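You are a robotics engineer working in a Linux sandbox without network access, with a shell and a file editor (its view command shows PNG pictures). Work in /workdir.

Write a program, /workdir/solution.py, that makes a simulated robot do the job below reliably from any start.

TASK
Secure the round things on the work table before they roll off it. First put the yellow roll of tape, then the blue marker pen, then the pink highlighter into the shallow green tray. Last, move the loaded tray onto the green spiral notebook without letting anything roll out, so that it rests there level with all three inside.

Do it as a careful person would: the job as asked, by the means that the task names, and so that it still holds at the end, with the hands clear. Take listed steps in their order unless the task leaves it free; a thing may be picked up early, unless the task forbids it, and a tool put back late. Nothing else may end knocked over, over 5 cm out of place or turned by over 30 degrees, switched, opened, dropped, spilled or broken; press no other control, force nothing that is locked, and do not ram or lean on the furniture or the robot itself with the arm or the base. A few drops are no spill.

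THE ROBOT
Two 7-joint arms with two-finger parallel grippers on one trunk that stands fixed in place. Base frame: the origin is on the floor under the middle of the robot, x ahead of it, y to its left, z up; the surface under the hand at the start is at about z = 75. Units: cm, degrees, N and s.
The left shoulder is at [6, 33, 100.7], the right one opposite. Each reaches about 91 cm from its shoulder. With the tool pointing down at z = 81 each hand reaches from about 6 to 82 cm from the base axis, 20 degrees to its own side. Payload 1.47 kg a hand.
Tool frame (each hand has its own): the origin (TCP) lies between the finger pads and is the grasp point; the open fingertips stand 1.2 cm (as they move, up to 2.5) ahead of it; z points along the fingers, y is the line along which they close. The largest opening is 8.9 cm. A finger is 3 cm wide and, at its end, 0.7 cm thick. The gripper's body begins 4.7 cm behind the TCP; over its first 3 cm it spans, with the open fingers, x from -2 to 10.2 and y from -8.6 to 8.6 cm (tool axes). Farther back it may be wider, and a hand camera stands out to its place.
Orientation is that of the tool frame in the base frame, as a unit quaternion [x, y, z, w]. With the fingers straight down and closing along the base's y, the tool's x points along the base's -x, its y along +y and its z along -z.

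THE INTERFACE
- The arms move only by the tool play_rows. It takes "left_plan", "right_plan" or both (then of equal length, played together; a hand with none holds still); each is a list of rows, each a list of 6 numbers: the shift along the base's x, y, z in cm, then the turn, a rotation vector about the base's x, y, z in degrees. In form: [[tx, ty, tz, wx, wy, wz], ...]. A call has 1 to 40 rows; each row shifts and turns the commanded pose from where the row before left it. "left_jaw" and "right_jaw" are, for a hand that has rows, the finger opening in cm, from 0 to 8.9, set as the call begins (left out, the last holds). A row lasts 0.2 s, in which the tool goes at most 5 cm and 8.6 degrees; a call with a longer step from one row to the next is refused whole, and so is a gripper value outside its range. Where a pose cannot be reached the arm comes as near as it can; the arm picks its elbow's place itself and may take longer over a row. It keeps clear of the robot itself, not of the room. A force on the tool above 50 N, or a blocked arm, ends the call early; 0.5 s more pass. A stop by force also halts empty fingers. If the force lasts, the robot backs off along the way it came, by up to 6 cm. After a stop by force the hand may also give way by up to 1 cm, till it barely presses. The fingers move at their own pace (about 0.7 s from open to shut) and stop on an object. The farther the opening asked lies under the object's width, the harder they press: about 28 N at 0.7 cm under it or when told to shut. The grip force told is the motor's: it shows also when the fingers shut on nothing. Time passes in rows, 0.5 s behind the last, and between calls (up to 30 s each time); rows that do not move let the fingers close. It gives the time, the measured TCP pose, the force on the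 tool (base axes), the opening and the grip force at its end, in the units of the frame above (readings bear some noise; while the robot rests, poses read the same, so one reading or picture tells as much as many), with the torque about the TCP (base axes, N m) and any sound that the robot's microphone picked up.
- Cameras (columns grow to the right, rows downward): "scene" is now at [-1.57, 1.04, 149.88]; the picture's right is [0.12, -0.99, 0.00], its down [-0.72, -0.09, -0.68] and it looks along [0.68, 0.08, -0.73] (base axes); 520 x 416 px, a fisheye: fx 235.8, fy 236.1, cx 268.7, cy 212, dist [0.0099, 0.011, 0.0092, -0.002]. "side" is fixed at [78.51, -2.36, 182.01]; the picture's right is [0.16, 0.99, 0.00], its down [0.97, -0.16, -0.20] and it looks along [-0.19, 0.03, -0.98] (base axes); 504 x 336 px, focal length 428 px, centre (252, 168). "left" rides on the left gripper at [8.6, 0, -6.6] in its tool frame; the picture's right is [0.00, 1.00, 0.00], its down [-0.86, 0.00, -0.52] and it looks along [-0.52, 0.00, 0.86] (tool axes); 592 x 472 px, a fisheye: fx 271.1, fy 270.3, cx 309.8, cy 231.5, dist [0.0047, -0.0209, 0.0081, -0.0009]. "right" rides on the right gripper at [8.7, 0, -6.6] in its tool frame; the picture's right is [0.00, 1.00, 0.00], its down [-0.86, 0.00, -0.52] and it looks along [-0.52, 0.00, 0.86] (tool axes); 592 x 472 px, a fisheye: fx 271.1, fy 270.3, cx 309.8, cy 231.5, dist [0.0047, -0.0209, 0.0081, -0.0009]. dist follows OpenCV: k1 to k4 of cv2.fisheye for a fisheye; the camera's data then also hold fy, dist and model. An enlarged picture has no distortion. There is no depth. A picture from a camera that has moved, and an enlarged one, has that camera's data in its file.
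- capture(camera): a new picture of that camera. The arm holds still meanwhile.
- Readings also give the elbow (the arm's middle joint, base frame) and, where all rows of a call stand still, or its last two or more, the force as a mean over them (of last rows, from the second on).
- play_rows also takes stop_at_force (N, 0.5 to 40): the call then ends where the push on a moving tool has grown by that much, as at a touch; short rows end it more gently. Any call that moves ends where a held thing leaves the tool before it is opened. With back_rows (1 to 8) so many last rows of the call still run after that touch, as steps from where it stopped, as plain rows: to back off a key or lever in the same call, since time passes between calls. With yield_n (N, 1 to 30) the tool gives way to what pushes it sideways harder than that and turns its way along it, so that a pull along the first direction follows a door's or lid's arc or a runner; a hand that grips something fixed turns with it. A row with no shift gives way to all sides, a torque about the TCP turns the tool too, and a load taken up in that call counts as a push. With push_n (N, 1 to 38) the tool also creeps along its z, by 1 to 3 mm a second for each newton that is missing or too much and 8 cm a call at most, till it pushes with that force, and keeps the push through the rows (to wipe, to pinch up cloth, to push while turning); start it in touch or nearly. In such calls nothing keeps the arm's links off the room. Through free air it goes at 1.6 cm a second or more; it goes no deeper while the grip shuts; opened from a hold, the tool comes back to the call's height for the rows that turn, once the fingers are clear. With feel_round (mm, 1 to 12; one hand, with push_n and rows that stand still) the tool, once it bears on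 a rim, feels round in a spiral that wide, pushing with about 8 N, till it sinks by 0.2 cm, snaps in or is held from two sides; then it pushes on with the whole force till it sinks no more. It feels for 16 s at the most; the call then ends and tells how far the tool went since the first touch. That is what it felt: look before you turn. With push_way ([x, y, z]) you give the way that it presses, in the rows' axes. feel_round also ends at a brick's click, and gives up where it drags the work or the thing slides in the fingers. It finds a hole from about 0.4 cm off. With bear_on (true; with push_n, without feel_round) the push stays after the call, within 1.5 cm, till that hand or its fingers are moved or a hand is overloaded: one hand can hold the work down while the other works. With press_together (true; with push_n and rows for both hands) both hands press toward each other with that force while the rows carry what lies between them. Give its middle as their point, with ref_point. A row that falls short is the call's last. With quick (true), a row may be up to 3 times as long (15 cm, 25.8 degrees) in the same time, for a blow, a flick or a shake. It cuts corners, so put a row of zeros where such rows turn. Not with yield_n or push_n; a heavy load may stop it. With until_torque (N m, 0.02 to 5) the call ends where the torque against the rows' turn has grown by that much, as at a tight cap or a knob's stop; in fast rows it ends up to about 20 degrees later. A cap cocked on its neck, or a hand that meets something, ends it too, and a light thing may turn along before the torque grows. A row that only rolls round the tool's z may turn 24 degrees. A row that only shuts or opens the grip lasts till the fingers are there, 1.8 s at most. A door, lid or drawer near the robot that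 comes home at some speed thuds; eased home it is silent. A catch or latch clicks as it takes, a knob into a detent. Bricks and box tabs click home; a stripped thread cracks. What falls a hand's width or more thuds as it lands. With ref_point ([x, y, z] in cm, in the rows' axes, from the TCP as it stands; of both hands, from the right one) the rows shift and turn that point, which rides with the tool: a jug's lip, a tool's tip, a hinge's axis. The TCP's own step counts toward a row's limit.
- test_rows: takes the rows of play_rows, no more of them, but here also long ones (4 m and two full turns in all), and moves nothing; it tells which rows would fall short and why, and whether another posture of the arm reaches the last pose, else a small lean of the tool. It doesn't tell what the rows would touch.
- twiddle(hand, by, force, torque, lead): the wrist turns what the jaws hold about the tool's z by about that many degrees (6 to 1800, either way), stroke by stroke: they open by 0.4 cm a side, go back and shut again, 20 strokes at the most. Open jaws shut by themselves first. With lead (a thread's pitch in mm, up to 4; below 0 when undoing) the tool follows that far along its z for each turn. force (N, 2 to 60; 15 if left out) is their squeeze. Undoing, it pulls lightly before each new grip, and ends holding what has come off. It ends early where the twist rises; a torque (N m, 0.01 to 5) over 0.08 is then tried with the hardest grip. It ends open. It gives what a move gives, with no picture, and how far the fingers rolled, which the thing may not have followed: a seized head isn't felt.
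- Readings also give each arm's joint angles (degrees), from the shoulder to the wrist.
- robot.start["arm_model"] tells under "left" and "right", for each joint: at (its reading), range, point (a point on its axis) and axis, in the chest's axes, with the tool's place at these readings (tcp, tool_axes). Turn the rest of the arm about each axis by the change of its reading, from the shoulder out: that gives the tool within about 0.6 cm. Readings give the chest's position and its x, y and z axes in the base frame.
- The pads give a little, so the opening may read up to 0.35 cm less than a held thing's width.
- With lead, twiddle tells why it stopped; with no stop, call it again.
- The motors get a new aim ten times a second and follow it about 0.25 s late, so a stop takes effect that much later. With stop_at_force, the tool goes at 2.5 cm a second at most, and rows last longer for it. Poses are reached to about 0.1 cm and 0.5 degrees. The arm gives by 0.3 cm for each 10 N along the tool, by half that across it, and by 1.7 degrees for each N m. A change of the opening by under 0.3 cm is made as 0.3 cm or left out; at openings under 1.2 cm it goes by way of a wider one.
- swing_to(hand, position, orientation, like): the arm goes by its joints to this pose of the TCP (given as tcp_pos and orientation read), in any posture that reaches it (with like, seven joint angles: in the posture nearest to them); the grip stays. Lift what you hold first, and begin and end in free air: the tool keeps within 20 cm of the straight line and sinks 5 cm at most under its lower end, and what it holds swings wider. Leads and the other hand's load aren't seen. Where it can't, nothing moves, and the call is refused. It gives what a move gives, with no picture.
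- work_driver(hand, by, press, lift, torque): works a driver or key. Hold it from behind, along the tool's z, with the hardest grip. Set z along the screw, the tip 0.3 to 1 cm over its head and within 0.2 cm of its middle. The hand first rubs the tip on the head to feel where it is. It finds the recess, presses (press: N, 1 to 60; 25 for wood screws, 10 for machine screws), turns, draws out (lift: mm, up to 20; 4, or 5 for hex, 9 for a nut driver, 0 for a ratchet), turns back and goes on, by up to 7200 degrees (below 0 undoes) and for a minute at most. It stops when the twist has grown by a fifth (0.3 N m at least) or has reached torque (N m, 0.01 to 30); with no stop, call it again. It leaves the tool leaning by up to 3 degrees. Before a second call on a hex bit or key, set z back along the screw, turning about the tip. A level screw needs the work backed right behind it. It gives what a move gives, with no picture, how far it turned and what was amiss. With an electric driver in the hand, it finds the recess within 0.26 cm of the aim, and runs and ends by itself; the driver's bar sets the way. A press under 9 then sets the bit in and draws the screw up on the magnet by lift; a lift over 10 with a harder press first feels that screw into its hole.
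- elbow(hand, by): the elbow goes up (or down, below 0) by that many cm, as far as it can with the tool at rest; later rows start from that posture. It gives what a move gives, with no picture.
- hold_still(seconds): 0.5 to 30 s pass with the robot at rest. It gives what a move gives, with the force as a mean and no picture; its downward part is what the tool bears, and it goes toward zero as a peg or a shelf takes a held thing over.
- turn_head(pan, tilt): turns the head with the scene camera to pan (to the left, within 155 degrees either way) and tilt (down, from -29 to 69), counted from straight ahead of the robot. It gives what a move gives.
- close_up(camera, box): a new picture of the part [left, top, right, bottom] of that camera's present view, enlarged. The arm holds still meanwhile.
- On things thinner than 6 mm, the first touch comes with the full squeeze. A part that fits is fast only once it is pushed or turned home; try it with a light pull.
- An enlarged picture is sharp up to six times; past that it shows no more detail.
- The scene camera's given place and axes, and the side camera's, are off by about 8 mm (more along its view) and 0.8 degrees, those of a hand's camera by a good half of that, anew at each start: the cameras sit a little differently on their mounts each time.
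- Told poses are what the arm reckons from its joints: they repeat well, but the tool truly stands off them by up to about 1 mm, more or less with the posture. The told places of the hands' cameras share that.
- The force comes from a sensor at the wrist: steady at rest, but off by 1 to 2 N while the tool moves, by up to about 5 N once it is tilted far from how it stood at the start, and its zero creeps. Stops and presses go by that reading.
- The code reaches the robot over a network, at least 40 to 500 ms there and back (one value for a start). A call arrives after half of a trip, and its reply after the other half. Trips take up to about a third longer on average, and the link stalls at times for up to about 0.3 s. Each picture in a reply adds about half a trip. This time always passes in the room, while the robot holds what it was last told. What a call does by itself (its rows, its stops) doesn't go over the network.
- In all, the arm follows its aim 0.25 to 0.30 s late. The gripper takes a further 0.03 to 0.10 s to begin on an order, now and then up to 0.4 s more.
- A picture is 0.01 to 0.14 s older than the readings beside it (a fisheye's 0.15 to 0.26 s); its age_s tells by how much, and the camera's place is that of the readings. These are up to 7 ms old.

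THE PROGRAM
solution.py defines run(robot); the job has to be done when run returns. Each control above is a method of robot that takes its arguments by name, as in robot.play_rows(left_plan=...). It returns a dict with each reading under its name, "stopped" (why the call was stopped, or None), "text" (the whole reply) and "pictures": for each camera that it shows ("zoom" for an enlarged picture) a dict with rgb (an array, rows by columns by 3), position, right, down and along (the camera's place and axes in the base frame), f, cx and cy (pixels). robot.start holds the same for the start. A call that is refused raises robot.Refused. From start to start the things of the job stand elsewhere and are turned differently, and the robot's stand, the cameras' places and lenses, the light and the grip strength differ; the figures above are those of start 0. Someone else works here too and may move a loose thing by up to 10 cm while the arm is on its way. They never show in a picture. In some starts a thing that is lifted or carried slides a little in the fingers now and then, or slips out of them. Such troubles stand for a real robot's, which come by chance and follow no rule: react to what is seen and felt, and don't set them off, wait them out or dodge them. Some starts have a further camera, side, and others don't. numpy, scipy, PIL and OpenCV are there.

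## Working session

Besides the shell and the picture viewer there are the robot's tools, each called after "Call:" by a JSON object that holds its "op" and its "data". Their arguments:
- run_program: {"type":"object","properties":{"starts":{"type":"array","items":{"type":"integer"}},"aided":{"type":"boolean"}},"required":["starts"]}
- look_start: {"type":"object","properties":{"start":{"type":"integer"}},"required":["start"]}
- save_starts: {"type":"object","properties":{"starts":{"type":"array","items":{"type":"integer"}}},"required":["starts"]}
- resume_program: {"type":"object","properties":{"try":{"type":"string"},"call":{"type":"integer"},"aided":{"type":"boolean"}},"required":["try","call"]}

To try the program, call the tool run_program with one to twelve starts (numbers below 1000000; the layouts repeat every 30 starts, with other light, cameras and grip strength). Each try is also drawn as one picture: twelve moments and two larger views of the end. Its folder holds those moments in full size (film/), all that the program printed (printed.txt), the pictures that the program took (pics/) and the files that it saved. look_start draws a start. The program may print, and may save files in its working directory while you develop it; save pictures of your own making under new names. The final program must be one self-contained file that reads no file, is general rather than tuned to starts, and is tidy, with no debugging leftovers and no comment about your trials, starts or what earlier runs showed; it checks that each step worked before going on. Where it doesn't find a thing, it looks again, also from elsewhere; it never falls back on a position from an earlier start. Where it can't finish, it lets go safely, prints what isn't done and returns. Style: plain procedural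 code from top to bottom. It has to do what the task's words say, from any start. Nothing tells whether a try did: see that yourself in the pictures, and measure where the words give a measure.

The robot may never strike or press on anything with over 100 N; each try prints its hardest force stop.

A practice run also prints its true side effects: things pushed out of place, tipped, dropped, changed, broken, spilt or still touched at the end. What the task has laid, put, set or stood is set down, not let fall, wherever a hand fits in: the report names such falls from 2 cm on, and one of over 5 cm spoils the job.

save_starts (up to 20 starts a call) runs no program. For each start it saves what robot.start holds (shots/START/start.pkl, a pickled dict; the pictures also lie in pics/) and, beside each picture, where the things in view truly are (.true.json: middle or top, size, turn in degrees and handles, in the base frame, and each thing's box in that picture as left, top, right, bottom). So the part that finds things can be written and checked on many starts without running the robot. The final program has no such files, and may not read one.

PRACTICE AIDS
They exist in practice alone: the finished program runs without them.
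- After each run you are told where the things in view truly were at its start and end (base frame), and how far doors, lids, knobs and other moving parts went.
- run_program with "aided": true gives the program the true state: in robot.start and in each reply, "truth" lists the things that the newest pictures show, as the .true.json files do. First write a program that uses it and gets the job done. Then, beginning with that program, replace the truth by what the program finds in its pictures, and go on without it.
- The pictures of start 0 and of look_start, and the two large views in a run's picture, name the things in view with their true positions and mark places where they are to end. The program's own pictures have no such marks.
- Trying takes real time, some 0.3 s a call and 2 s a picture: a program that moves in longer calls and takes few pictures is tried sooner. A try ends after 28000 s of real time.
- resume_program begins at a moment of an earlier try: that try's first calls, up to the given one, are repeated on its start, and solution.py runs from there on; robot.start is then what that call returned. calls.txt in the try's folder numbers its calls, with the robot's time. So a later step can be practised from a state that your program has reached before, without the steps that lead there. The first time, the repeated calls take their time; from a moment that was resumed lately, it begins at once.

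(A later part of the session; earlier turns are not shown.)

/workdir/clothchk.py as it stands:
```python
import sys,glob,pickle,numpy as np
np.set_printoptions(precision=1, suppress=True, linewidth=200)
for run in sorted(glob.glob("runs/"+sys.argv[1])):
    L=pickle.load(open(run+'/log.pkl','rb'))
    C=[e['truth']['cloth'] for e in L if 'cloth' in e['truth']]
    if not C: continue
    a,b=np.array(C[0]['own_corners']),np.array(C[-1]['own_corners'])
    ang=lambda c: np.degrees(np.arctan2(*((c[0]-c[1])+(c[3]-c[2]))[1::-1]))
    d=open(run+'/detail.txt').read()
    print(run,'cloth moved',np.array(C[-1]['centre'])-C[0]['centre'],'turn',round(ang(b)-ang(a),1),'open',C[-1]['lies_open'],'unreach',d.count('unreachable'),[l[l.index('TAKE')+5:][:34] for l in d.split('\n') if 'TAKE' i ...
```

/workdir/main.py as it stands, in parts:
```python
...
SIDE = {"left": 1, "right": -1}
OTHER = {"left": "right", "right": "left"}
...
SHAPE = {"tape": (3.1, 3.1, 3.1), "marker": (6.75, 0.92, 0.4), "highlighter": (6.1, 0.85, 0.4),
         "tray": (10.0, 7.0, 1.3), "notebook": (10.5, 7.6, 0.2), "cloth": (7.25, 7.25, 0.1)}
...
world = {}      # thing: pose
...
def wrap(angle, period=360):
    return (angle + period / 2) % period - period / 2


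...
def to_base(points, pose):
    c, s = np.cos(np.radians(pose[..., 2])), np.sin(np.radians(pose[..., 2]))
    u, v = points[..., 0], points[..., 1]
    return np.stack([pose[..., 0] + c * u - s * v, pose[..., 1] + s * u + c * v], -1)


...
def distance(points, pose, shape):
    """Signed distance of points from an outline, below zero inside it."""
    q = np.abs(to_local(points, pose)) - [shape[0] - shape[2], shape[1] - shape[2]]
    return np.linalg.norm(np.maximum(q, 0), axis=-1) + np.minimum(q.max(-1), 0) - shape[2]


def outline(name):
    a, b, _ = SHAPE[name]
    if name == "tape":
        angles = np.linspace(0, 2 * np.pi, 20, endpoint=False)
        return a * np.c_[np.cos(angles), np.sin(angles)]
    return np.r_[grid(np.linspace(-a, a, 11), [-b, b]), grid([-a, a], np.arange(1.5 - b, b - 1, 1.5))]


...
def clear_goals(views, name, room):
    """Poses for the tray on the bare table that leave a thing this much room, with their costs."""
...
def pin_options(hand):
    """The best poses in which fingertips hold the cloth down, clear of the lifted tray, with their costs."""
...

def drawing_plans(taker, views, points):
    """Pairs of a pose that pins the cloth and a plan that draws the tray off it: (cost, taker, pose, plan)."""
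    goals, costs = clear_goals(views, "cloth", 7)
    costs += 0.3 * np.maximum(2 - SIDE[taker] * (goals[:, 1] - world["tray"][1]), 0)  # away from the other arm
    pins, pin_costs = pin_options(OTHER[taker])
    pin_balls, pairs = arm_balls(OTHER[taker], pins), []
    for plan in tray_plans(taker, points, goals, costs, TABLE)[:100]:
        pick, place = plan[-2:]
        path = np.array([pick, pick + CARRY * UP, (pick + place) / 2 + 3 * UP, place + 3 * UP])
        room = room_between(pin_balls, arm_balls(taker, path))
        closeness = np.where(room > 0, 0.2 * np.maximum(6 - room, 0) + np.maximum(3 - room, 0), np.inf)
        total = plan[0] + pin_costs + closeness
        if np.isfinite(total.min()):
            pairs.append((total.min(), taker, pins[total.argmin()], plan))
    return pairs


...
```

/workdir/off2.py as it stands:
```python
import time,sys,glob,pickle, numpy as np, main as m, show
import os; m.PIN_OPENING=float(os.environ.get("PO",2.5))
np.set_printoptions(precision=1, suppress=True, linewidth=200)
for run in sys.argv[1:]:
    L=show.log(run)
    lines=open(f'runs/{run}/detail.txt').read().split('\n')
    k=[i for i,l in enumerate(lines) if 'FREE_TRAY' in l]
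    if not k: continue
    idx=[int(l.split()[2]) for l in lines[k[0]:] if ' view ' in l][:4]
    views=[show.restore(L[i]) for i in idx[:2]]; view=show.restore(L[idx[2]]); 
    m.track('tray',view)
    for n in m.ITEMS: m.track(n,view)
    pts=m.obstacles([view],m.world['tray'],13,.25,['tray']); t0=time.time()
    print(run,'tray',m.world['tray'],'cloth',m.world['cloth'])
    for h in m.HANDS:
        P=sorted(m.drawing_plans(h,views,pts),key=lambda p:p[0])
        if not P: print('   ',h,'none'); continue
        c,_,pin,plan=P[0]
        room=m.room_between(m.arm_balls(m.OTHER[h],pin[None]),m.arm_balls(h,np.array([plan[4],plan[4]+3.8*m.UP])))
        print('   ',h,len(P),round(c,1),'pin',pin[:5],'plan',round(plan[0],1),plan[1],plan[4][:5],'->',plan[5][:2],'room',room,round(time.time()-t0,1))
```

View /workdir/v/cl.png

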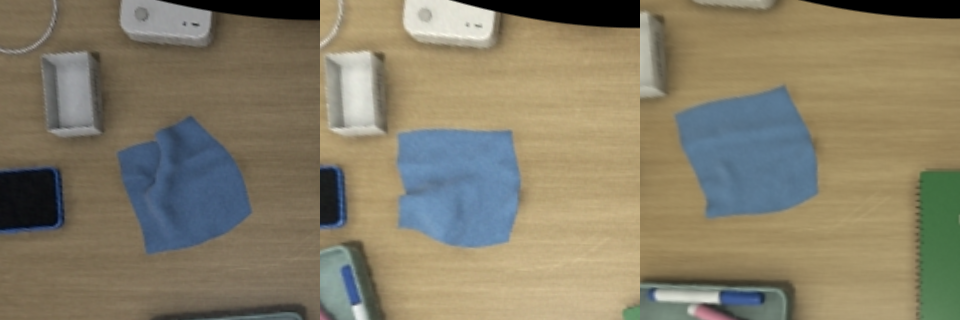

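```bash
cd /workdir && python3 - <<'EOF'
s=open('main.py').read()
def rep(a,b):
    global s
    assert s.count(a)==1,(s.count(a),a)
    s=s.replace(a,b)
rep('''def drawing_plans(taker, views, points):
    """Pairs of a pose that pins the cloth and a plan that draws the tray off it: (cost, taker, pose, plan)."""
    goals, costs = clear_goals(views, "cloth", 7)
    costs += 0.3 * np.maximum(2 - SIDE[taker] * (goals[:, 1] - world["tray"][1]), 0)  # away from the other arm
    pins, pin_costs = pin_options(OTHER[taker])
''','''def skew(pin, shift):
    """The cost of a pull that would swing the cloth round the pin, instead of stretching it straight."""
    edge = to_base(outline("cloth"), world["cloth"])
    line = edge[distance(edge, world["tray"], SHAPE["tray"]).argmin()] - pin[..., :2]
    angle = np.arctan2(shift[..., 1], shift[..., 0]) - np.arctan2(line[..., 1], line[..., 0])
    return 0.04 * np.maximum(np.abs(wrap(np.degrees(angle))) - 12, 0)


def drawing_plans(taker, views, points):
    """Pairs of a pose that pins the cloth and a plan that draws the tray off it: (cost, taker, pose, plan)."""
    pins, pin_costs = pin_options(OTHER[taker])
    goals, costs = clear_goals(views, "cloth", 7)
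    shifts = goals - world["tray"]
    costs += skew(pins[0], shifts) + 0.15 * np.maximum(2 - SIDE[taker] * shifts[:, 1], 0)  # away from the other arm
''')
rep("        total = plan[0] + pin_costs + closeness\n","        total = plan[0] + pin_costs + closeness + skew(pins, place - pick)\n")
open('main.py','w').write(s)
t=open('off2.py').read()
t=t.replace("'room',room,","'room',room,'skew',round(float(m.skew(pin,plan[5]-plan[4]))/.04+12),")
open('off2.py','w').write(t)
EOF
python3 off2.py 025_start16 025_start17 021_start18 025_start23 025_start9 025_start21 021_start21 025_start8 020_start122 015_start14 014_start5 014_start0 014_start24 015_start12 015_start19
```

```text
025_start16 tray [63.8 -1.5 63.6] cloth [71.7  1.1 12.8]
    left 84 7.2 pin [75.  -2.8 77.8 53.9 20. ] plan 3.1 [ -1.    6.8 180. ] [  57.4    1.    78.5 -116.4   10. ] -> [39.4  6.8] room [4.8] skew 12 1.5
    right 97 7.8 pin [ 75.4   9.2  77.9 -49.4  30. ] plan 3.0 [-1.   6.8  0. ] [57.1  0.2 78.5 63.6 10. ] -> [39.3 -2.6] room [6.] skew 32 3.2
025_start17 tray [58.3 -5.6 97.6] cloth [71.8 -3.7 15.2]
    left 48 2.9 pin [71.5 -4.1 77.7 54.  10. ] plan 2.0 [  1.    6.8 180. ] [ 51.3  -4.7  78.6 -82.4  20. ] -> [41.8 -1.6] room [3.2] skew 14 2.0
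    right 84 2.6 pin [ 72.   -1.8  77.8 -58.1  20. ] plan 2.0 [0.  6.8 0. ] [51.5 -6.5 78.2 97.6  0. ] -> [42.7 -5.1] room [6.] skew 12 4.7
021_start18 tray [56.9 -1.2 21.5] cloth [71.6 -4.1 14.4]
    left 84 3.5 pin [72.2 -8.1 77.7 20.6 10. ] plan 2.8 [0.  6.8 0. ] [54.4  5.1 78.2 21.5  0. ] -> [43.8 15.7] room [7.2] skew 12 2.4
    right 81 5.2 pin [ 73.8   1.8  77.9 -55.2  30. ] plan 3.7 [ 0.  -6.8  0. ] [58.6 -7.8 78.6 21.5 20. ] -> [47.7 -9.5] room [5.8] skew 12 4.1
025_start23 tray [ 61.   -4.4 171.9] cloth [71.7 -8.8 13.3]
    left 97 3.6 pin [ 75.5 -10.6  77.8 -12.4  20. ] plan 2.2 [  0.   -6.8 180. ] [61.6  2.4 78.5 -8.1 10. ] -> [46.3  7.3] room [3.2] skew 12 1.7
    right 52 7.6 pin [ 74.6  -6.4  77.8 -29.9  20. ] plan 3.8 [  0.    6.8 180. ] [ 58.5 -10.9  78.6  -8.1  40. ] -> [ 43.5 -10.9] room [4.4] skew 12 3.9
025_start9 tray [ 70.3  -6.8 165.9] cloth [82.  -3.6 13.3]
    left 64 12.2 pin [84.4 -6.2 77.9 18.9 30. ] plan 5.2 [  2.   -6.8 180. ] [ 68.5   0.6  78.6 -14.1  40. ] -> [55.2 -3.7] room [3.3] skew 16 1.2
    right 100 4.8 pin [ 83.    2.3  77.9 -52.3  40. ] plan 1.9 [  0.    6.8 180. ] [ 68.6 -13.4  78.2 -14.1   0. ] -> [ 56.5 -22.3] room [10.4] skew 12 2.8
025_start21 tray [ 63.7 -12.1  93.8] cloth [76.3 -8.4 16.3]
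    left 69 4.9 pin [77.  -9.7 77.8 48.5 20. ] plan 2.6 [  1.    6.8 180. ] [ 56.7 -10.   78.6 -86.2  40. ] -> [46.8 -8.5] room [2.9] skew 14 1.4
    right 98 3.3 pin [ 77.8  -6.   77.9 -28.5  30. ] plan 2.1 [  0.    6.8 180. ] [ 56.9 -13.   78.5 -86.2 -10. ] -> [ 47.  -14.6] room [7.6] skew 12 3.9
021_start21 tray [ 65.9 -13.6  96.8] cloth [77.1 -8.6 18. ]
    left 75 7.1 pin [77.  -9.7 77.7 18.1 10. ] plan 2.3 [  0.    6.8 180. ] [ 59.  -13.2  78.7 -83.2  30. ] -> [ 47.2 -11.4] room [1.3] skew 13 1.2
    right 99 4.8 pin [78.5 -3.7 77.9  3.6 30. ] plan 2.7 [ -1.    6.8 180. ] [ 59.4 -15.9  78.5 -83.2 -10. ] -> [ 48.4 -15.9] room [4.8] skew 16 3.6
025_start8 tray [66.5 -2.3 16.6] cloth [76.2 -3.7 14. ]
    left 76 6.2 pin [ 78.5 -10.2  77.9  48.   40. ] plan 2.3 [0.  6.8 0. ] [64.5  4.2 78.2 16.6  0. ] -> [50.4 18.4] room [8.8] skew 12 1.7
    right 79 8.5 pin [ 78.7   2.8  77.9 -22.5  30. ] plan 2.6 [ 0.  -6.8  0. ] [67.2 -9.1 78.7 16.6 30. ] -> [ 53.  -16.4] room [5.5] skew 12 3.3
020_start122 tray [64.7  4.  13.7] cloth [76.5  1.3 13.6]
    left 100 3.6 pin [77.4 -3.6 77.9 53.  40. ] plan 2.1 [0.  6.8 0. ] [63.  10.7 78.2 13.7  0. ] -> [53.1 24.4] room [9.3] skew 13 2.1
    right 80 7.4 pin [79.6  6.2 77.8 10.3 20. ] plan 3.4 [-1.  -6.8  0. ] [63.8 -3.2 78.6 13.7 40. ] -> [50.9 -5.2] room [3.6] skew 12 3.5
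015_start14 tray [71.5  3.9 87.8] cloth [80.9  1.3 14.3]
    left 99 8.5 pin [81.7 -2.8 77.9 21.8 30. ] plan 2.7 [1.  6.8 0. ] [ 64.8   5.5  78.5  87.8 -10. ] -> [51.4 12.4] room [5.6] skew 17 1.5
    right 93 9.3 pin [ 82.    6.9  77.9 -49.4  30. ] plan 3.6 [0.  6.8 0. ] [64.7  2.6 78.6 87.8 40. ] -> [50.8  4.7] room [5.5] skew 12 2.7
014_start5 tray [ 70.7 -11.7 161.9] cloth [81.7 -8.8 14.6]
    left 54 11.7 pin [ 84.5 -11.9  77.9  45.5  30. ] plan 4.2 [  0.   -6.8 180. ] [ 71.7  -4.8  78.7 -18.1  30. ] -> [ 58.3 -11.6] room [3.7] skew 27 0.9
    right 86 5.8 pin [ 80.5  -2.4  77.9 -56.   40. ] plan 2.1 [  0.    6.8 180. ] [ 68.6 -18.1  78.2 -18.1   0. ] -> [ 58.  -32.7] room [9.6] skew 12 2.7
014_start0 tray [65.7 -7.9 25.7] cloth [76.2 -8.1 14.9]
    left 99 9.4 pin [ 82.4 -13.5  77.9  44.9  40. ] plan 3.3 [0.  6.8 0. ] [62.8 -1.8 78.2 25.7  0. ] -> [48.5 -6.4] room [10.2] skew 43 1.4
    right 82 7.6 pin [ 77.9  -2.7  77.9 -26.4  30. ] plan 2.8 [ 0.  -6.8  0. ] [ 67.6 -14.6  78.7  25.7  30. ] -> [ 53.8 -24.6] room [4.9] skew 13 2.9
014_start24 tray [ 66.2  -9.2 170.7] cloth [76.6 -8.8 13.3]
    left 76 7.8 pin [ 79.3 -12.3  77.9  15.7  30. ] plan 3.0 [  1.   -6.8 180. ] [65.5 -2.2 78.6 -9.3 20. ] -> [50.4  5.5] room [3.3] skew 15 1.3
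    right 85 6.1 pin [ 79.5  -1.5  77.9 -55.7  40. ] plan 2.0 [  0.    6.8 180. ] [ 65.1 -16.   78.2  -9.3   0. ] -> [ 50.9 -23.2] room [9.8] skew 14 3.2
015_start12 tray [69.6 -0.2 75.2] cloth [80.8 -3.8 14.5]
    left 95 4.6 pin [84.1 -7.1 77.9 18.3 40. ] plan 2.3 [0.  6.8 0. ] [ 63.1   2.   78.5  75.2 -10. ] -> [51.5  7.9] room [6.1] skew 12 1.6
    right 95 10.5 pin [ 80.3   0.4  77.9 -54.1  30. ] plan 3.7 [-1.   6.8  0. ] [62.4 -0.9 78.6 75.2 40. ] -> [50.   3.1] room [4.1] skew 12 3.2
015_start19 tray [64.6 -7.3 -0.8] cloth [77.  -3.4 13.6]
    left 64 7.9 pin [81.  -6.6 77.8 19.4 20. ] plan 3.3 [0.  6.8 0. ] [63.5 -0.5 78.7 -0.8 30. ] -> [51.2 -4.5] room [3.8] skew 27 1.5
    right 100 4.1 pin [ 77.1   2.2  77.9 -54.   40. ] plan 2.1 [ 0.  -6.8  0. ] [ 64.6 -14.1  78.2  -0.8   0. ] -> [ 52.2 -18.1] room [10.1] skew 27 3.1
```

```bash
cd /workdir && awk 'length>120{print FILENAME": "FNR}' main.py; cat main.py dev_tail.py > solution.py
```

```text
(no output)
```

Call:
{"op": "run_program", "data": {"starts": [60,65,72,74,76,78,79,84], "aided": true}}

```text
start 60: the program ran to its end; ended at 364 s after 173 calls; force stops 0; side effects: none; picture: runs/029_start60/film.png
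truly, at the start (base frame, cm): insulating tape middle [58.9, 20.7, 75.9], turned -136.0 degrees; small tray top [66.0, -8.2, 75.5], turned -155.0 degrees; marker pen middle [64.7, 36.1, 75.9], turned -4.0 degrees; highlighter middle [58.9, -28.0, 75.8], turned 27.0 degrees; small tray middle [66.0, -8.2, 76.3], turned -155.0 degrees; notebook middle [76.3, -36.3, 75.6], turned 15.0 degrees; blue phone middle [75.0, 15.0, 75.4], turned 4.0 degrees; gadget drawer middle [58.7, -10.5, 62.3], slid to 0.0 (shut 0.0, open 32.8); screen cloth middle [76.7, -8.8, 75.1], its own corners [[82.2, 0.7, 75.1], [68.6, -3.3, 75.0], [71.5, -17.4, 75.1], [85.4, -13.5, 75.1]], 100% lying open; table phone plug middle [77.5, 28.5, 75.3], turned -87.0 degrees
truly, at the end (base frame, cm): insulating tape middle [76.0, -39.7, 77.6], turned -97.0 degrees; small tray top [76.6, -36.1, 76.7], turned -75.0 degrees; marker pen middle [79.8, -32.8, 77.6], turned 111.0 degrees; highlighter middle [79.0, -36.3, 77.5], turned 114.0 degrees; small tray middle [76.6, -36.1, 77.5], turned -75.0 degrees; notebook middle [76.3, -36.3, 75.6], turned 15.0 degrees; power bank middle [76.8, 50.3, 76.5], turned -100.0 degrees; white charger middle [78.0, 37.8, 76.3], turned -95.0 degrees
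truly, parts that move: gadget drawer slides from 0 (shut) to 328 (open) mm: 0 at the start, 0 to 0 on the way, 0 at the end; lamp head turns from -20 (shut) to 50 (open) degrees: -0.4 at the start, -0.4 to -0.4 on the way, -0.4 at the end; lamp button slides from 0 (shut) to 2 (open) mm: -0 at the start, -0 to -0 on the way, -0 at the end; blue phone power key slides from 0 (shut) to 1 (open) mm: -0 at the start, -0 to -0 on the way, -0 at the end; stationery drawer slides from 0 (shut) to 328 (open) mm: 0 at the start, 0 to 0 on the way, 0 at the end; power bank button slides from 0 (shut) to 1 (open) mm: -0 at the start, -0 to -0 on the way, -0 at the end; fan rotor turns from 0 (shut) to 360 (open) degrees: 0 at the start, 0 to 0 on the way, 0 at the end
199 Looking again: the tray slipped out of the fingers.
364 Done: the tray rests on the notebook with the tape, the marker and the highlighter in it.
{'far': (1.15, 'notebook', 30), 'near': (0.44, 'marker', 31)} {'left': array([-0.3 , -0.15,  0.15]), 'right': array([-0.21, -0.3 ,  0.15])}

start 65: the program ran to its end; ended at 280 s after 140 calls; force stops 0; side effects: none; picture: runs/029_start65/film.png
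truly, at the start (base frame, cm): insulating tape middle [71.1, 21.1, 75.9], turned 77.0 degrees; small tray top [70.7, -11.5, 75.5], turned 162.0 degrees; marker pen middle [52.3, 5.3, 75.9], turned 147.0 degrees; highlighter middle [55.3, -30.7, 75.8], turned 9.0 degrees; small tray middle [70.7, -11.5, 76.3], turned 162.0 degrees; notebook middle [88.4, -37.5, 75.6], turned -151.0 degrees; sponge middle [79.0, 71.0, 76.6]; stationery drawer middle [63.7, 60.4, 62.3], slid to 0.0 (shut 0.0, open 32.8); power bank middle [81.7, 50.3, 76.5], turned -100.0 degrees
truly, at the end (base frame, cm): insulating tape middle [86.7, -32.0, 77.6], turned 17.0 degrees; small tray top [88.1, -37.8, 76.7], turned 120.0 degrees; marker pen middle [85.5, -39.2, 77.6], turned 130.0 degrees; highlighter middle [91.5, -39.5, 77.5], turned -30.0 degrees; small tray middle [88.1, -37.8, 77.5], turned 120.0 degrees; notebook middle [88.4, -37.5, 75.6], turned -150.0 degrees
truly, parts that move: stationery drawer slides from 0 (shut) to 328 (open) mm: 0 at the start, 0 to 0 on the way, 0 at the end; power bank button slides from 0 (shut) to 1 (open) mm: -0 at the start, -0 to -0 on the way, -0 at the end; gadget drawer slides from 0 (shut) to 328 (open) mm: 0 at the start, 0 to 0 on the way, 0 at the end; lamp head turns from -20 (shut) to 50 (open) degrees: -0.4 at the start, -0.4 to -0.4 on the way, -0.4 at the end; lamp button slides from 0 (shut) to 2 (open) mm: -0 at the start, -0 to -0 on the way, -0 at the end; blue phone power key slides from 0 (shut) to 1 (open) mm: -0 at the start, -0 to -0 on the way, -0 at the end
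280 Done: the tray rests on the notebook with the tape, the marker and the highlighter in it.
{'far': (1.26, 'notebook', 23), 'near': (0.42, 'notebook', 20)} {'left': array([-0.18, -0.36,  0.36]), 'right': array([-0.9 ,  0.21,  0.75])}

start 72: the program ran to its end; ended at 268 s after 142 calls; force stops 0; side effects: none; picture: runs/029_start72/film.png
truly, at the start (base frame, cm): insulating tape middle [57.1, 20.7, 75.9], turned 87.0 degrees; small tray top [69.9, 0.0, 75.5], turned 74.0 degrees; marker pen middle [56.3, 33.1, 75.9], turned 177.0 degrees; highlighter middle [49.3, -28.5, 75.8], turned -139.0 degrees; small tray middle [69.9, 0.0, 76.3], turned 74.0 degrees; notebook middle [81.2, -27.0, 75.6], turned -6.0 degrees; blue phone middle [80.0, 20.0, 75.4], turned 4.0 degrees; table phone plug middle [82.5, 33.5, 75.3], turned -87.0 degrees; gadget drawer middle [63.7, -5.5, 62.3], slid to 0.0 (shut 0.0, open 32.8)
truly, at the end (base frame, cm): insulating tape middle [79.6, -22.1, 77.6], turned 81.0 degrees; small tray top [81.5, -27.0, 76.7], turned 84.0 degrees; marker pen middle [84.6, -26.7, 77.5], turned -105.0 degrees; highlighter middle [80.1, -30.3, 77.5], turned -124.0 degrees; small tray middle [81.5, -27.0, 77.5], turned 84.0 degrees; notebook middle [81.2, -27.0, 75.6], turned -6.0 degrees
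truly, parts that move: gadget drawer slides from 0 (shut) to 328 (open) mm: 0 at the start, 0 to 0 on the way, 0 at the end; lamp head turns from -20 (shut) to 50 (open) degrees: -0.4 at the start, -0.4 to -0.4 on the way, -0.4 at the end; lamp button slides from 0 (shut) to 2 (open) mm: -0 at the start, -0 to -0 on the way, -0 at the end; blue phone power key slides from 0 (shut) to 1 (open) mm: -0 at the start, -0 to -0 on the way, -0 at the end; power bank button slides from 0 (shut) to 1 (open) mm: -0 at the start, -0 to -0 on the way, -0 at the end; stationery drawer slides from 0 (shut) to 328 (open) mm: 0 at the start, 0 to 0 on the way, 0 at the end
268 Done: the tray rests on the notebook with the tape, the marker and the highlighter in it.
{'far': (1.2, 'notebook', 24), 'near': (0.94, 'highlighter', 13)} {'left': array([-0.15,  0.24,  0.18]), 'right': array([ 0.3 ,  0.03, -0.3 ])}

start 74: the program ran to its end; ended at 324 s after 154 calls; force stops 0; side effects: none; picture: runs/029_start74/film.png
truly, at the start (base frame, cm): insulating tape middle [49.7, 12.3, 75.9], turned -100.0 degrees; small tray top [72.0, 3.8, 75.5], turned -92.0 degrees; marker pen middle [48.8, 35.1, 75.9], turned -141.0 degrees; highlighter middle [49.3, -7.2, 75.8], turned -165.0 degrees; small tray middle [72.0, 3.8, 76.3], turned -92.0 degrees; notebook middle [68.0, -27.1, 75.6], turned -90.0 degrees
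truly, at the end (base frame, cm): insulating tape middle [73.4, -25.2, 77.6], turned -160.0 degrees; small tray top [68.1, -27.5, 76.7], turned 179.0 degrees; marker pen middle [69.4, -32.6, 77.5], turned -177.0 degrees; highlighter middle [66.4, -27.1, 77.5], turned 157.0 degrees; small tray middle [68.1, -27.5, 77.5], turned 179.0 degrees; notebook middle [68.0, -27.1, 75.6], turned -90.0 degrees
truly, parts that move: gadget drawer slides from 0 (shut) to 328 (open) mm: 0 at the start, 0 to 0 on the way, 0 at the end; lamp head turns from -20 (shut) to 50 (open) degrees: -0.4 at the start, -0.4 to -0.4 on the way, -0.4 at the end; lamp button slides from 0 (shut) to 2 (open) mm: -0 at the start, -0 to -0 on the way, -0 at the end; blue phone power key slides from 0 (shut) to 1 (open) mm: -0 at the start, -0 to -0 on the way, -0 at the end; stationery drawer slides from 0 (shut) to 328 (open) mm: 0 at the start, 0 to 0 on the way, 0 at the end; power bank button slides from 0 (shut) to 1 (open) mm: -0 at the start, -0 to -0 on the way, -0 at the end
76 Looking again: the marker has moved.
324 Done: the tray rests on the notebook with the tape, the marker and the highlighter in it.
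{'far': (0.79, 'highlighter', 21), 'near': (0.89, 'highlighter', 17)} {'left': array([ 0.12, -0.12,  0.42]), 'right': array([ 0.51, -0.27, -0.72])}

start 76: the program ran to its end; ended at 411 s after 190 calls; force stops 0; side effects: none; picture: runs/029_start76/film.png
truly, at the start (base frame, cm): insulating tape middle [38.8, 10.6, 75.9], turned 20.0 degrees; small tray top [63.7, -1.5, 75.5], turned -117.0 degrees; marker pen middle [53.2, 36.0, 75.9], turned 50.0 degrees; highlighter middle [46.2, -13.9, 75.8], turned 101.0 degrees; small tray middle [63.7, -1.5, 76.3], turned -117.0 degrees; notebook middle [64.7, -24.6, 75.6], turned -99.0 degrees; screen cloth middle [71.7, 1.2, 75.1], its own corners [[77.1, 10.7, 75.1], [63.6, 6.8, 75.0], [66.5, -7.4, 75.0], [80.4, -3.4, 75.1]], 100% lying open; blue phone middle [70.0, 25.0, 75.4], turned 4.0 degrees; gadget drawer middle [53.7, -0.5, 62.3], slid to 0.0 (shut 0.0, open 32.8)
truly, at the end (base frame, cm): insulating tape middle [71.6, -24.4, 77.8], turned -97.0 degrees; small tray top [64.9, -24.7, 76.9], turned 171.0 degrees; marker pen middle [66.9, -30.2, 77.9], turned -8.0 degrees; highlighter middle [64.7, -22.5, 77.6], turned 132.0 degrees; small tray middle [64.9, -24.7, 77.7], turned 171.0 degrees; notebook middle [64.7, -24.6, 75.6], turned -99.0 degrees; white charger middle [73.0, 47.8, 76.3], turned -95.0 degrees; table phone plug middle [72.5, 38.5, 75.3], turned -87.0 degrees; power bank middle [71.8, 60.3, 76.5], turned -100.0 degrees; table wide usb plug middle [77.5, 47.4, 76.4], turned -95.0 degrees; screen cloth middle [69.8, -25.3, 76.3], its own corners [[79.8, -23.5, 75.1], [70.1, -31.3, 76.4], [61.4, -27.5, 76.4], [67.1, -17.4, 76.4]], 77% lying open; blue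 phone middle [70.0, 25.0, 75.4], turned 4.0 degrees
truly, parts that move: gadget drawer slides from 0 (shut) to 328 (open) mm: 0 at the start, 0 to 0 on the way, 0 at the end; lamp head turns from -20 (shut) to 50 (open) degrees: -0.4 at the start, -0.4 to -0.4 on the way, -0.4 at the end; lamp button slides from 0 (shut) to 2 (open) mm: -0 at the start, -0 to -0 on the way, -0 at the end; blue phone power key slides from 0 (shut) to 1 (open) mm: -0 at the start, -0 to -0 on the way, -0 at the end; power bank button slides from 0 (shut) to 1 (open) mm: -0 at the start, -0 to -0 on the way, -0 at the end; stationery drawer slides from 0 (shut) to 328 (open) mm: 0 at the start, 0 to 0 on the way, 0 at the end
89 Looking again: the fingers did not close on the marker.
245 Looking again: the tray slipped out of the fingers.
411 Done: the tray rests on the notebook with the tape, the marker and the highlighter in it.
{'far': (0.56, 'tape', 1), 'near': (0.62, 'highlighter', 36)} {'left': array([-0.18, -0.27, -0.81]), 'right': array([-0.06, -0.09,  0.21])}

start 78: the program ran to its end; ended at 265 s after 136 calls; force stops 0; side effects: none; picture: runs/029_start78/film.png
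truly, at the start (base frame, cm): insulating tape middle [41.7, 33.6, 75.9], turned 69.0 degrees; small tray top [57.0, -1.0, 75.5], turned -158.0 degrees; marker pen middle [58.4, 42.2, 75.9], turned 147.0 degrees; highlighter middle [47.2, 18.9, 75.8], turned -10.0 degrees; small tray middle [57.0, -1.0, 76.3], turned -158.0 degrees; notebook middle [60.5, -26.0, 75.6], turned -134.0 degrees; screen cloth middle [71.7, -3.8, 75.1], its own corners [[77.2, 5.7, 75.1], [63.6, 1.8, 75.0], [66.5, -12.4, 75.1], [80.4, -8.5, 75.1]], 100% lying open; blue phone middle [70.0, 20.0, 75.4], turned 4.0 degrees; table phone plug middle [72.5, 33.5, 75.3], turned -87.0 degrees; white charger middle [73.0, 42.8, 76.3], turned -95.0 degrees; gadget drawer middle [53.7, -5.5, 62.3], slid to 0.0 (shut 0.0, open 32.8); table wide usb plug middle [77.5, 42.4, 76.4], turned -95.0 degrees
truly, at the end (base frame, cm): insulating tape middle [58.5, -21.2, 77.6], turned -64.0 degrees; small tray top [60.3, -26.4, 76.7], turned 136.0 degrees; marker pen middle [58.2, -29.0, 77.6], turned 147.0 degrees; highlighter middle [63.9, -27.3, 77.5], turned -12.0 degrees; small tray middle [60.3, -26.4, 77.5], turned 136.0 degrees; notebook middle [60.5, -26.0, 75.6], turned -134.0 degrees; power bank button middle [69.1, 55.8, 78.0], slid to -0.0 (shut 0.0, open 0.1); white charger middle [73.0, 42.8, 76.3], turned -95.0 degrees; power bank middle [71.8, 55.3, 76.5], turned -100.0 degrees; table phone plug middle [72.5, 33.5, 75.3], turned -87.0 degrees; table wide usb plug middle [77.5, 42.4, 76.4], turned -95.0 degrees
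truly, parts that move: gadget drawer slides from 0 (shut) to 328 (open) mm: 0 at the start, 0 to 0 on the way, 0 at the end; lamp head turns from -20 (shut) to 50 (open) degrees: -0.4 at the start, -0.4 to -0.4 on the way, -0.4 at the end; lamp button slides from 0 (shut) to 2 (open) mm: -0 at the start, -0 to -0 on the way, -0 at the end; blue phone power key slides from 0 (shut) to 1 (open) mm: -0 at the start, -0 to -0 on the way, -0 at the end; stationery drawer slides from 0 (shut) to 328 (open) mm: 0 at the start, 0 to 0 on the way, 0 at the end; power bank button slides from 0 (shut) to 1 (open) mm: -0 at the start, -0 to -0 on the way, -0 at the end
265 Done: the tray rests on the notebook with the tape, the marker and the highlighter in it.
{'far': (0.61, 'tray', 1), 'near': (0.41, 'notebook', 20)} {'left': array([ 0.15,  0.3 , -1.08]), 'right': array([ 0.12, -0.33, -0.09])}

start 79: the program ran to its end; ended at 302 s after 139 calls; force stops 0; side effects: none; picture: runs/029_start79/film.png
truly, at the start (base frame, cm): insulating tape middle [58.8, 16.0, 75.9], turned -48.0 degrees; small tray top [64.6, -7.5, 75.5], turned 0.0 degrees; marker pen middle [62.3, 46.3, 75.9], turned 139.0 degrees; highlighter middle [47.5, 9.0, 75.8], turned -36.0 degrees; small tray middle [64.6, -7.5, 76.3], turned 0.0 degrees; notebook middle [52.9, -33.2, 75.6], turned -47.0 degrees; blue phone middle [75.0, 20.0, 75.4], turned 4.0 degrees; gadget drawer middle [58.7, -5.5, 62.3], slid to 0.0 (shut 0.0, open 32.8); screen cloth middle [76.7, -3.8, 75.1], its own corners [[82.2, 5.7, 75.1], [68.2, 1.7, 75.2], [71.5, -12.4, 75.0], [85.4, -8.5, 75.1]], 100% lying open; table phone plug middle [77.5, 33.5, 75.3], turned -87.0 degrees
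truly, at the end (base frame, cm): insulating tape middle [47.9, -36.0, 77.6], turned 10.0 degrees; small tray top [53.3, -33.4, 76.7], turned 43.0 degrees; marker pen middle [55.5, -35.6, 77.6], turned -127.0 degrees; highlighter middle [54.0, -29.6, 77.5], turned 74.0 degrees; small tray middle [53.3, -33.4, 77.5], turned 43.0 degrees; notebook middle [52.9, -33.2, 75.6], turned -47.0 degrees; power bank middle [76.8, 55.3, 76.5], turned -100.0 degrees; white charger middle [78.0, 42.8, 76.3], turned -95.0 degrees
truly, parts that move: gadget drawer slides from 0 (shut) to 328 (open) mm: 0 at the start, 0 to 0 on the way, 0 at the end; lamp head turns from -20 (shut) to 50 (open) degrees: -0.4 at the start, -0.4 to -0.4 on the way, -0.4 at the end; lamp button slides from 0 (shut) to 2 (open) mm: -0 at the start, -0 to -0 on the way, -0 at the end; blue phone power key slides from 0 (shut) to 1 (open) mm: -0 at the start, -0 to -0 on the way, -0 at the end; power bank button slides from 0 (shut) to 1 (open) mm: -0 at the start, -0 to -0 on the way, -0 at the end; stationery drawer slides from 0 (shut) to 328 (open) mm: 0 at the start, 0 to 0 on the way, 0 at the end; fan rotor turns from 0 (shut) to 360 (open) degrees: 0 at the start, 0 to 0 on the way, 0 at the end
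302 Done: the tray rests on the notebook with the tape, the marker and the highlighter in it.
{'far': (1.21, 'notebook', 23), 'near': (0.42, 'highlighter', 24)} {'left': array([-0.33, -0.03,  0.24]), 'right': array([-0.21, -0.51,  0.21])}

start 84: the program ran to its end; ended at 313 s after 139 calls; force stops 0; side effects: none; picture: runs/029_start84/film.png
truly, at the start (base frame, cm): insulating tape middle [61.3, 31.1, 75.9], turned 150.0 degrees; small tray top [66.2, -9.1, 75.5], turned -9.0 degrees; marker pen middle [43.4, 27.4, 75.9], turned 129.0 degrees; highlighter middle [45.0, 1.3, 75.8], turned -37.0 degrees; small tray middle [66.2, -9.1, 76.3], turned -9.0 degrees; notebook middle [77.1, -32.0, 75.6], turned 124.0 degrees; screen cloth middle [76.7, -8.8, 75.1], its own corners [[82.2, 0.6, 75.1], [68.5, -3.3, 75.0], [71.5, -17.4, 75.1], [85.4, -13.5, 75.1]], 100% lying open; gadget drawer middle [58.7, -10.5, 62.3], slid to 0.0 (shut 0.0, open 32.8); lamp head middle [95.5, -6.6, 100.7], turned to -0.4 degrees (shut -20.0, open 50.0); blue phone middle [75.0, 15.0, 75.4], turned 4.0 degrees; empty cable box middle [87.8, 4.8, 76.3], turned -176.0 degrees; lamp button middle [97.1, -4.0, 77.3], slid to -0.0 (shut 0.0, open 0.2)
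truly, at the end (base frame, cm): insulating tape middle [71.8, -33.3, 77.6], turned -176.0 degrees; small tray top [77.2, -31.7, 76.7], turned 34.0 degrees; marker pen middle [79.3, -34.4, 77.6], turned -140.0 degrees; highlighter middle [78.9, -28.0, 77.5], turned 65.0 degrees; small tray middle [77.2, -31.7, 77.5], turned 34.0 degrees; notebook middle [77.1, -32.0, 75.6], turned 124.0 degrees; power bank middle [76.8, 50.3, 76.5], turned -100.0 degrees; white charger middle [78.0, 37.8, 76.3], turned -95.0 degrees
truly, parts that move: gadget drawer slides from 0 (shut) to 328 (open) mm: 0 at the start, 0 to 0 on the way, 0 at the end; lamp head turns from -20 (shut) to 50 (open) degrees: -0.4 at the start, -0.4 to -0.4 on the way, -0.4 at the end; lamp button slides from 0 (shut) to 2 (open) mm: -0 at the start, -0 to -0 on the way, -0 at the end; stationery drawer slides from 0 (shut) to 328 (open) mm: 0 at the start, 0 to 0 on the way, 0 at the end; blue phone power key slides from 0 (shut) to 1 (open) mm: -0 at the start, -0 to -0 on the way, -0 at the end; power bank button slides from 0 (shut) to 1 (open) mm: -0 at the start, -0 to -0 on the way, -0 at the end
312 Done: the tray rests on the notebook with the tape, the marker and the highlighter in it.
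{'far': (0.83, 'highlighter', 16), 'near': (0.53, 'highlighter', 14)} {'left': array([-0.45, -0.45, -0.18]), 'right': array([-0.03, -0.36, -0.12])}
```

```bash
cd /workdir && cat runs/029_start76/printed.txt; cat runs/029_start76/detail.txt | head -150; python3 clothchk.py '029_*'
```

```text
89 Looking again: the fingers did not close on the marker.
245 Looking again: the tray slipped out of the fingers.
411 Done: the tray rests on the notebook with the tape, the marker and the highlighter in it.
{'far': (0.56, 'tape', 1), 'near': (0.62, 'highlighter', 36)} {'left': array([-0.18, -0.27, -0.81]), 'right': array([-0.06, -0.09,  0.21])}
0 SWING left [ 59.  25. 118.   0.  13.   0.]
4 SWING right [ 59. -25. 118.   0.  13.   0.]
17 SURVEY
17 view 0 survey  left
17 view 1 survey  right
17   locate notebook True [ 64.86 -24.19 170.89] err [ 0.16  0.41 -0.11]
17   locate tray True [64.17 -1.35 63.83] err [0.47 0.15 0.83]
17   locate tape True [39.36 10.55  0.  ] err [ 0.56 -0.05  0.  ]
17   locate marker True [53.35 36.32 49.34] err [ 0.15  0.32 -0.66]
17   locate highlighter True [ 46.59 -13.62 101.06] err [0.39 0.28 0.06]
17   locate cloth True [71.95  1.58 13.61] err 
28 view 2 look_over tray right
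28   locate tray True [63.77 -1.38 63.46] err [0.07 0.12 0.46]
28 PUT_ITEM tape
36 view 3 look_over tape left
36   locate tape True [38.88 10.67  0.  ] err [0.08 0.07 0.  ]
36 TAKE left tape [  0.  -0. 330.] 0 8.0
39 view 4 take tape left
39   locate tape True [38.87 10.62  0.  ] err [0.07 0.02 0.  ]
46   lower left 0.06 [ 38.9   10.61  76.6  -30.13   0.02   0.36] 7.99
54 view 5 put_item tape left
54   support tray [63.77 -1.38 63.46] [0.72 0.1 ]
54   support tape [63.66  4.22  3.19] [0.58 0.17]
61   lower left 0.01 [ 63.56   4.21  77.86 -26.49  -0.11  -0.03] 6.03
69 view 6 look_over tray left
69   locate tray True [63.91 -0.99 63.  ] err [0.11 0.11 0.  ]
69   locate tape True [63.73  4.91  3.18] err [0.03 0.21 0.  ]
69 PUT_ITEM marker
74 view 7 look_over marker left
74   locate marker True [53.14 36.06 49.52] err [-0.06  0.06 -0.48]
74 TAKE left marker [0. 0. 0.] 0 3.64
78 view 8 take marker left
78   locate marker True [53.06 35.96 49.14] err [-0.14 -0.04 -0.86]
84   lower left 0.04 [53.13 35.91 77.45 49.29  0.46 -0.09] 3.64
89 PRINT Looking again: the fingers did not close on the marker.
93 SURVEY
98 view 9 survey  left
98 view 10 survey  right
98   locate notebook True [ 65.1  -24.72 171.36] err [ 0.4  -0.12  0.36]
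98   locate tray True [64.08 -0.81 62.72] err [ 0.28  0.29 -0.28]
98   locate tape True [63.84  4.87  2.89] err [0.14 0.17 0.  ]
98   locate marker True [45.5  39.95 50.83] err [ 0.3   0.15 -0.17]
98   locate highlighter True [ 46.61 -13.66 101.05] err [0.41 0.24 0.05]
98   locate cloth True [72.22  1.9  13.86] err 
110 view 11 look_over tray right
110   locate tray True [63.86 -0.93 63.26] err [0.06 0.17 0.26]
110   locate tape True [63.64  4.87  3.44] err [-0.06  0.17  0.  ]
110 PUT_ITEM marker
117 view 12 look_over marker left
117   locate marker True [45.3  39.79 50.65] err [ 0.1  -0.01 -0.35]
117 TAKE left marker [0. 0. 0.] 0 3.64
121 view 13 take marker left
121   locate marker True [45.21 39.61 50.42] err [ 0.01 -0.19 -0.58]
128   lower left 0.04 [45.2  39.58 77.45 50.16 -0.2  -0.16] 3.68
138 view 14 put_item marker left
138   support tray [63.86 -0.93 63.26] [0.5  0.06]
138   support marker [66.8  -2.43 52.59] [0.47 0.11]
146   lower left -0.19 [ 66.52  -2.24  78.34  53.7   -0.05 -10.  ] 1.68
155 view 15 look_over tray left
155   locate tray True [63.97 -0.99 63.02] err [0.17 0.11 0.02]
155   locate tape True [63.76  4.93  3.19] err [0.06 0.23 0.  ]
155   locate marker True [67.33 -2.3  53.72] err [ 0.23  0.1  -0.28]
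155 PUT_ITEM highlighter
160 view 16 look_over highlighter left
160   locate highlighter True [ 46.22 -13.77 100.48] err [ 0.02  0.13 -0.52]
160 TAKE left highlighter [  0.   0. 180.] 0 3.5
163 view 17 take highlighter left
163   locate highlighter True [ 46.14 -13.57 100.75] err [-0.06  0.33 -0.25]
170   lower left 0.07 [ 46.13 -13.62  77.49 -79.45  -0.16   0.01] 3.44
181 view 18 put_item highlighter left
181   support tray [63.97 -0.99 63.02] [0.61 0.04]
181   support highlighter [ 60.69  -2.78 212.6 ] [0.42 0.03]
188   lower left -0.01 [60.86 -2.7  78.28 33.46  0.11 -0.03] 1.55
196 view 19 look_over tray left
196   locate tray True [64.04 -1.06 62.8 ] err [ 0.14  0.04 -0.2 ]
196   locate tape True [63.78  4.87  2.97] err [-0.02  0.17  0.  ]
196   locate marker True [67.39 -2.37 53.3 ] err [ 0.19  0.03 -0.7 ]
196   locate highlighter True [ 60.85  -2.66 213.42] err [-0.25 -0.16 -0.58]
196 FREE_TRAY
196 SURVEY
203 view 20 survey  left
203 view 21 survey  right
203   locate notebook True [ 65.1  -24.73 171.38] err [ 0.4  -0.13  0.38]
203   locate tray True [64.19 -0.84 62.35] err [ 0.29  0.26 -0.65]
203   locate tape True [63.93  4.85  2.53] err [0.13 0.15 0.  ]
203   locate marker True [67.57 -2.26 53.49] err [ 0.37  0.14 -0.51]
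203   locate highlighter True [ 61.16  -2.54 213.  ] err [ 0.06 -0.04 -1.  ]
203   locate cloth True [72.06  1.75 12.59] err 
214 view 22 look_over tray right
214   locate tray True [63.98 -0.96 63.12] err [0.08 0.14 0.12]
214   locate tape True [63.7   4.87  3.29] err [-0.1   0.17  0.  ]
214   locate marker True [67.26 -2.3  53.53] err [ 0.06  0.1  -0.47]
214   locate highlighter True [ 60.84  -2.52 213.41] err [-0.26 -0.02 -0.59]
227   lower right 0.04 [76.15 -2.35 77.93 53.94 30.06  0.05] 2.48
229 TAKE left tray [0.  6.8 0. ] 0 1.7999999999999998
233 view 23 take tray left
233   locate tray True [64.   -1.19 62.64] err [ 0.1  -0.09 -0.36]
240   lower left -0.03 [57.95  1.96 77.96 62.67 -0.    0.  ] 1.81
245 STOPPED stopped in row 7 (left hand): the held thing left the tool; the commanded pose is now the measured o
245 PRINT Looking again: the tray slipped out of the fingers.
258 SURVEY
264 view 24 survey  left
264 view 25 survey  right
264   locate notebook True [ 65.1  -24.72 171.33] err [ 0.4  -0.12  0.33]
264   locate tray True [63.97 -0.72 61.79] err [ 0.27  0.28 -0.21]
264   locate tape True [64.45  4.56  1.96] err [0.25 0.16 0.  ]
264   locate marker True [68.33 -2.77 55.31] err [0.33 0.33 1.31]
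264   locate highlighter True [ 60.8   -2.59 212.98] err [-0.4  -0.09 -1.02]
264   locate cloth True [72.04  1.61 13.96] err 
275 view 26 look_over tray right
275   locate tray True [63.75 -0.8  62.37] err [0.05 0.2  0.37]
275   locate tape True [64.24  4.57  2.55] err [0.04 0.17 0.  ]
275   locate marker True [68.03 -2.91 54.45] err [0.03 0.19 0.45]
275   locate highlighter True [ 60.84  -2.53 213.82] err [-0.36 -0.03 -0.18]
275 FREE_TRAY
275 SURVEY
281 view 27 survey  left
281 view 28 survey  right
281   locate notebook True [ 65.09 -24.7  171.44] err [ 0.39 -0.1   0.44]
281   locate tray True [63.98 -0.69 61.87] err [ 0.28  0.31 -0.13]
281   locate tape True [64.41  4.54  2.04] err [0.21 0.14 0.  ]
281   locate marker True [68.31 -2.79 55.54] err [0.31 0.31 1.54]
281   locate highlighter True [ 61.12  -2.59 213.83] err [-0.08 -0.09 -0.17]
281   locate cloth True [72.    1.6  14.31] err 
293 view 29 look_over tray right
293   locate tray True [63.76 -0.85 62.34] err [0.06 0.15 0.34]
293   locate tape True [64.25  4.5   2.52] err [0.05 0.1  0.  ]
293   locate marker True [68.04 -2.95 54.5 ] err [0.04 0.15 0.5 ]
293   locate highlighter True [ 60.85  -2.58 213.8 ] err [-0.35 -0.08 -0.2 ]
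305   lower right 0.05 [76.18 -2.24 77.94 54.35 29.98 -0.01] 2.48
307 TAKE left tray [0.  6.8 0. ] 0 1.7999999999999998
311 view 30 take tray left
311   locate tray True [63.72 -1.07 61.9 ] err [ 0.02 -0.07 -0.1 ]
318   lower left -0.02 [57.67  2.15 77.97 62.26 -0.1   0.06] 1.76
337   lower left 0.51 [40.83 10.97 78.75 62.51  0.75 -0.32] 0.41
358 view 31 look_over tray left
358   locate tray True [46.8   7.71 62.3 ] err [0.1  0.11 0.3 ]
358   locate tape True [48.66 14.17  2.48] err [0.06 0.27 0.  ]
358   locate marker True [52.6   7.91 63.34] err [0.1  0.11 0.34]
358   locate highlighter True [ 44.15   8.03 202.32] err [-0.35 -0.07 -0.68]
358 MOVE_TRAY
365 view 32 look_over notebook right
365   locate notebook True [ 64.83 -24.69 171.45] err [ 0.13 -0.09  0.45]
368 view 33 look_over tray right
368   locate tray True [46.67  7.75 62.53] err [-0.03  0.15  0.53]
368 TAKE right tray [0.  6.8 0. ] 0 1.7999999999999998
372 view 34 take tray right
372   locate tray True [46.44  7.55 61.61] err [-0.26 -0.05 -0.39]
379   lower right -0.11 [40.48 10.8  77.88 61.69  0.2  -0.12] 1.76
393 view 35 move_tray  left
runs/029_start60 cloth moved [-0.8 -1.6  0.1] turn 23.0 open 0.94 unreach 0 ['right tray [ 1.  -6.8  0. ] 40 1.7', 'left tray [0.  6.8 0. ] 0 1.799999', 'right tray [0.  6.8 0. ] 0 1.79999']
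runs/029_start65 cloth moved [0. 0. 0.] turn 0.6 open 1.0 unreach 0 ['right tray [  0.    6.8 180. ] 0 1', 'right tray [  0.    6.8 180. ] 40 ']
runs/029_start72 cloth moved [-0.3 -0.3  0.1] turn 7.6 open 0.99 unreach 0 ['left tray [0.  6.8 0. ] -10 1.7999', 'right tray [0.  6.8 0. ] 0 1.79999']
runs/029_start74 cloth moved [-0.7 -0.7  0.1] turn 8.3 open 0.96 unreach 0 ['left tray [0.  6.8 0. ] -10 1.7999', 'right tray [0.  6.8 0. ] 0 1.79999']
runs/029_start76 cloth moved [ -1.9 -26.5   1.2] turn 33.2 open 0.77 unreach 0 ['left tray [0.  6.8 0. ] 0 1.799999', 'left tray [0.  6.8 0. ] 0 1.799999', 'right tray [0.  6.8 0. ] 0 1.79999']
runs/029_start78 cloth moved [-0.2 -0.1  0.1] turn 5.3 open 1.0 unreach 0 ['left tray [0.  6.8 0. ] 0 1.799999', 'right tray [ 0.  -6.8  0. ] 0 1.79']
runs/029_start79 cloth moved [ 0.  -0.1  0. ] turn 0.2 open 1.0 unreach 0 ['right tray [ 0.  -6.8  0. ] 0 1.79', 'right tray [0.  6.8 0. ] 0 1.79999']
runs/029_start84 cloth moved [ 0.9 -0.2  0. ] turn 5.7 open 1.0 unreach 0 ['right tray [  0.    6.8 180. ] 0 1', 'right tray [  0.   -6.8 180. ] 0 1']
```

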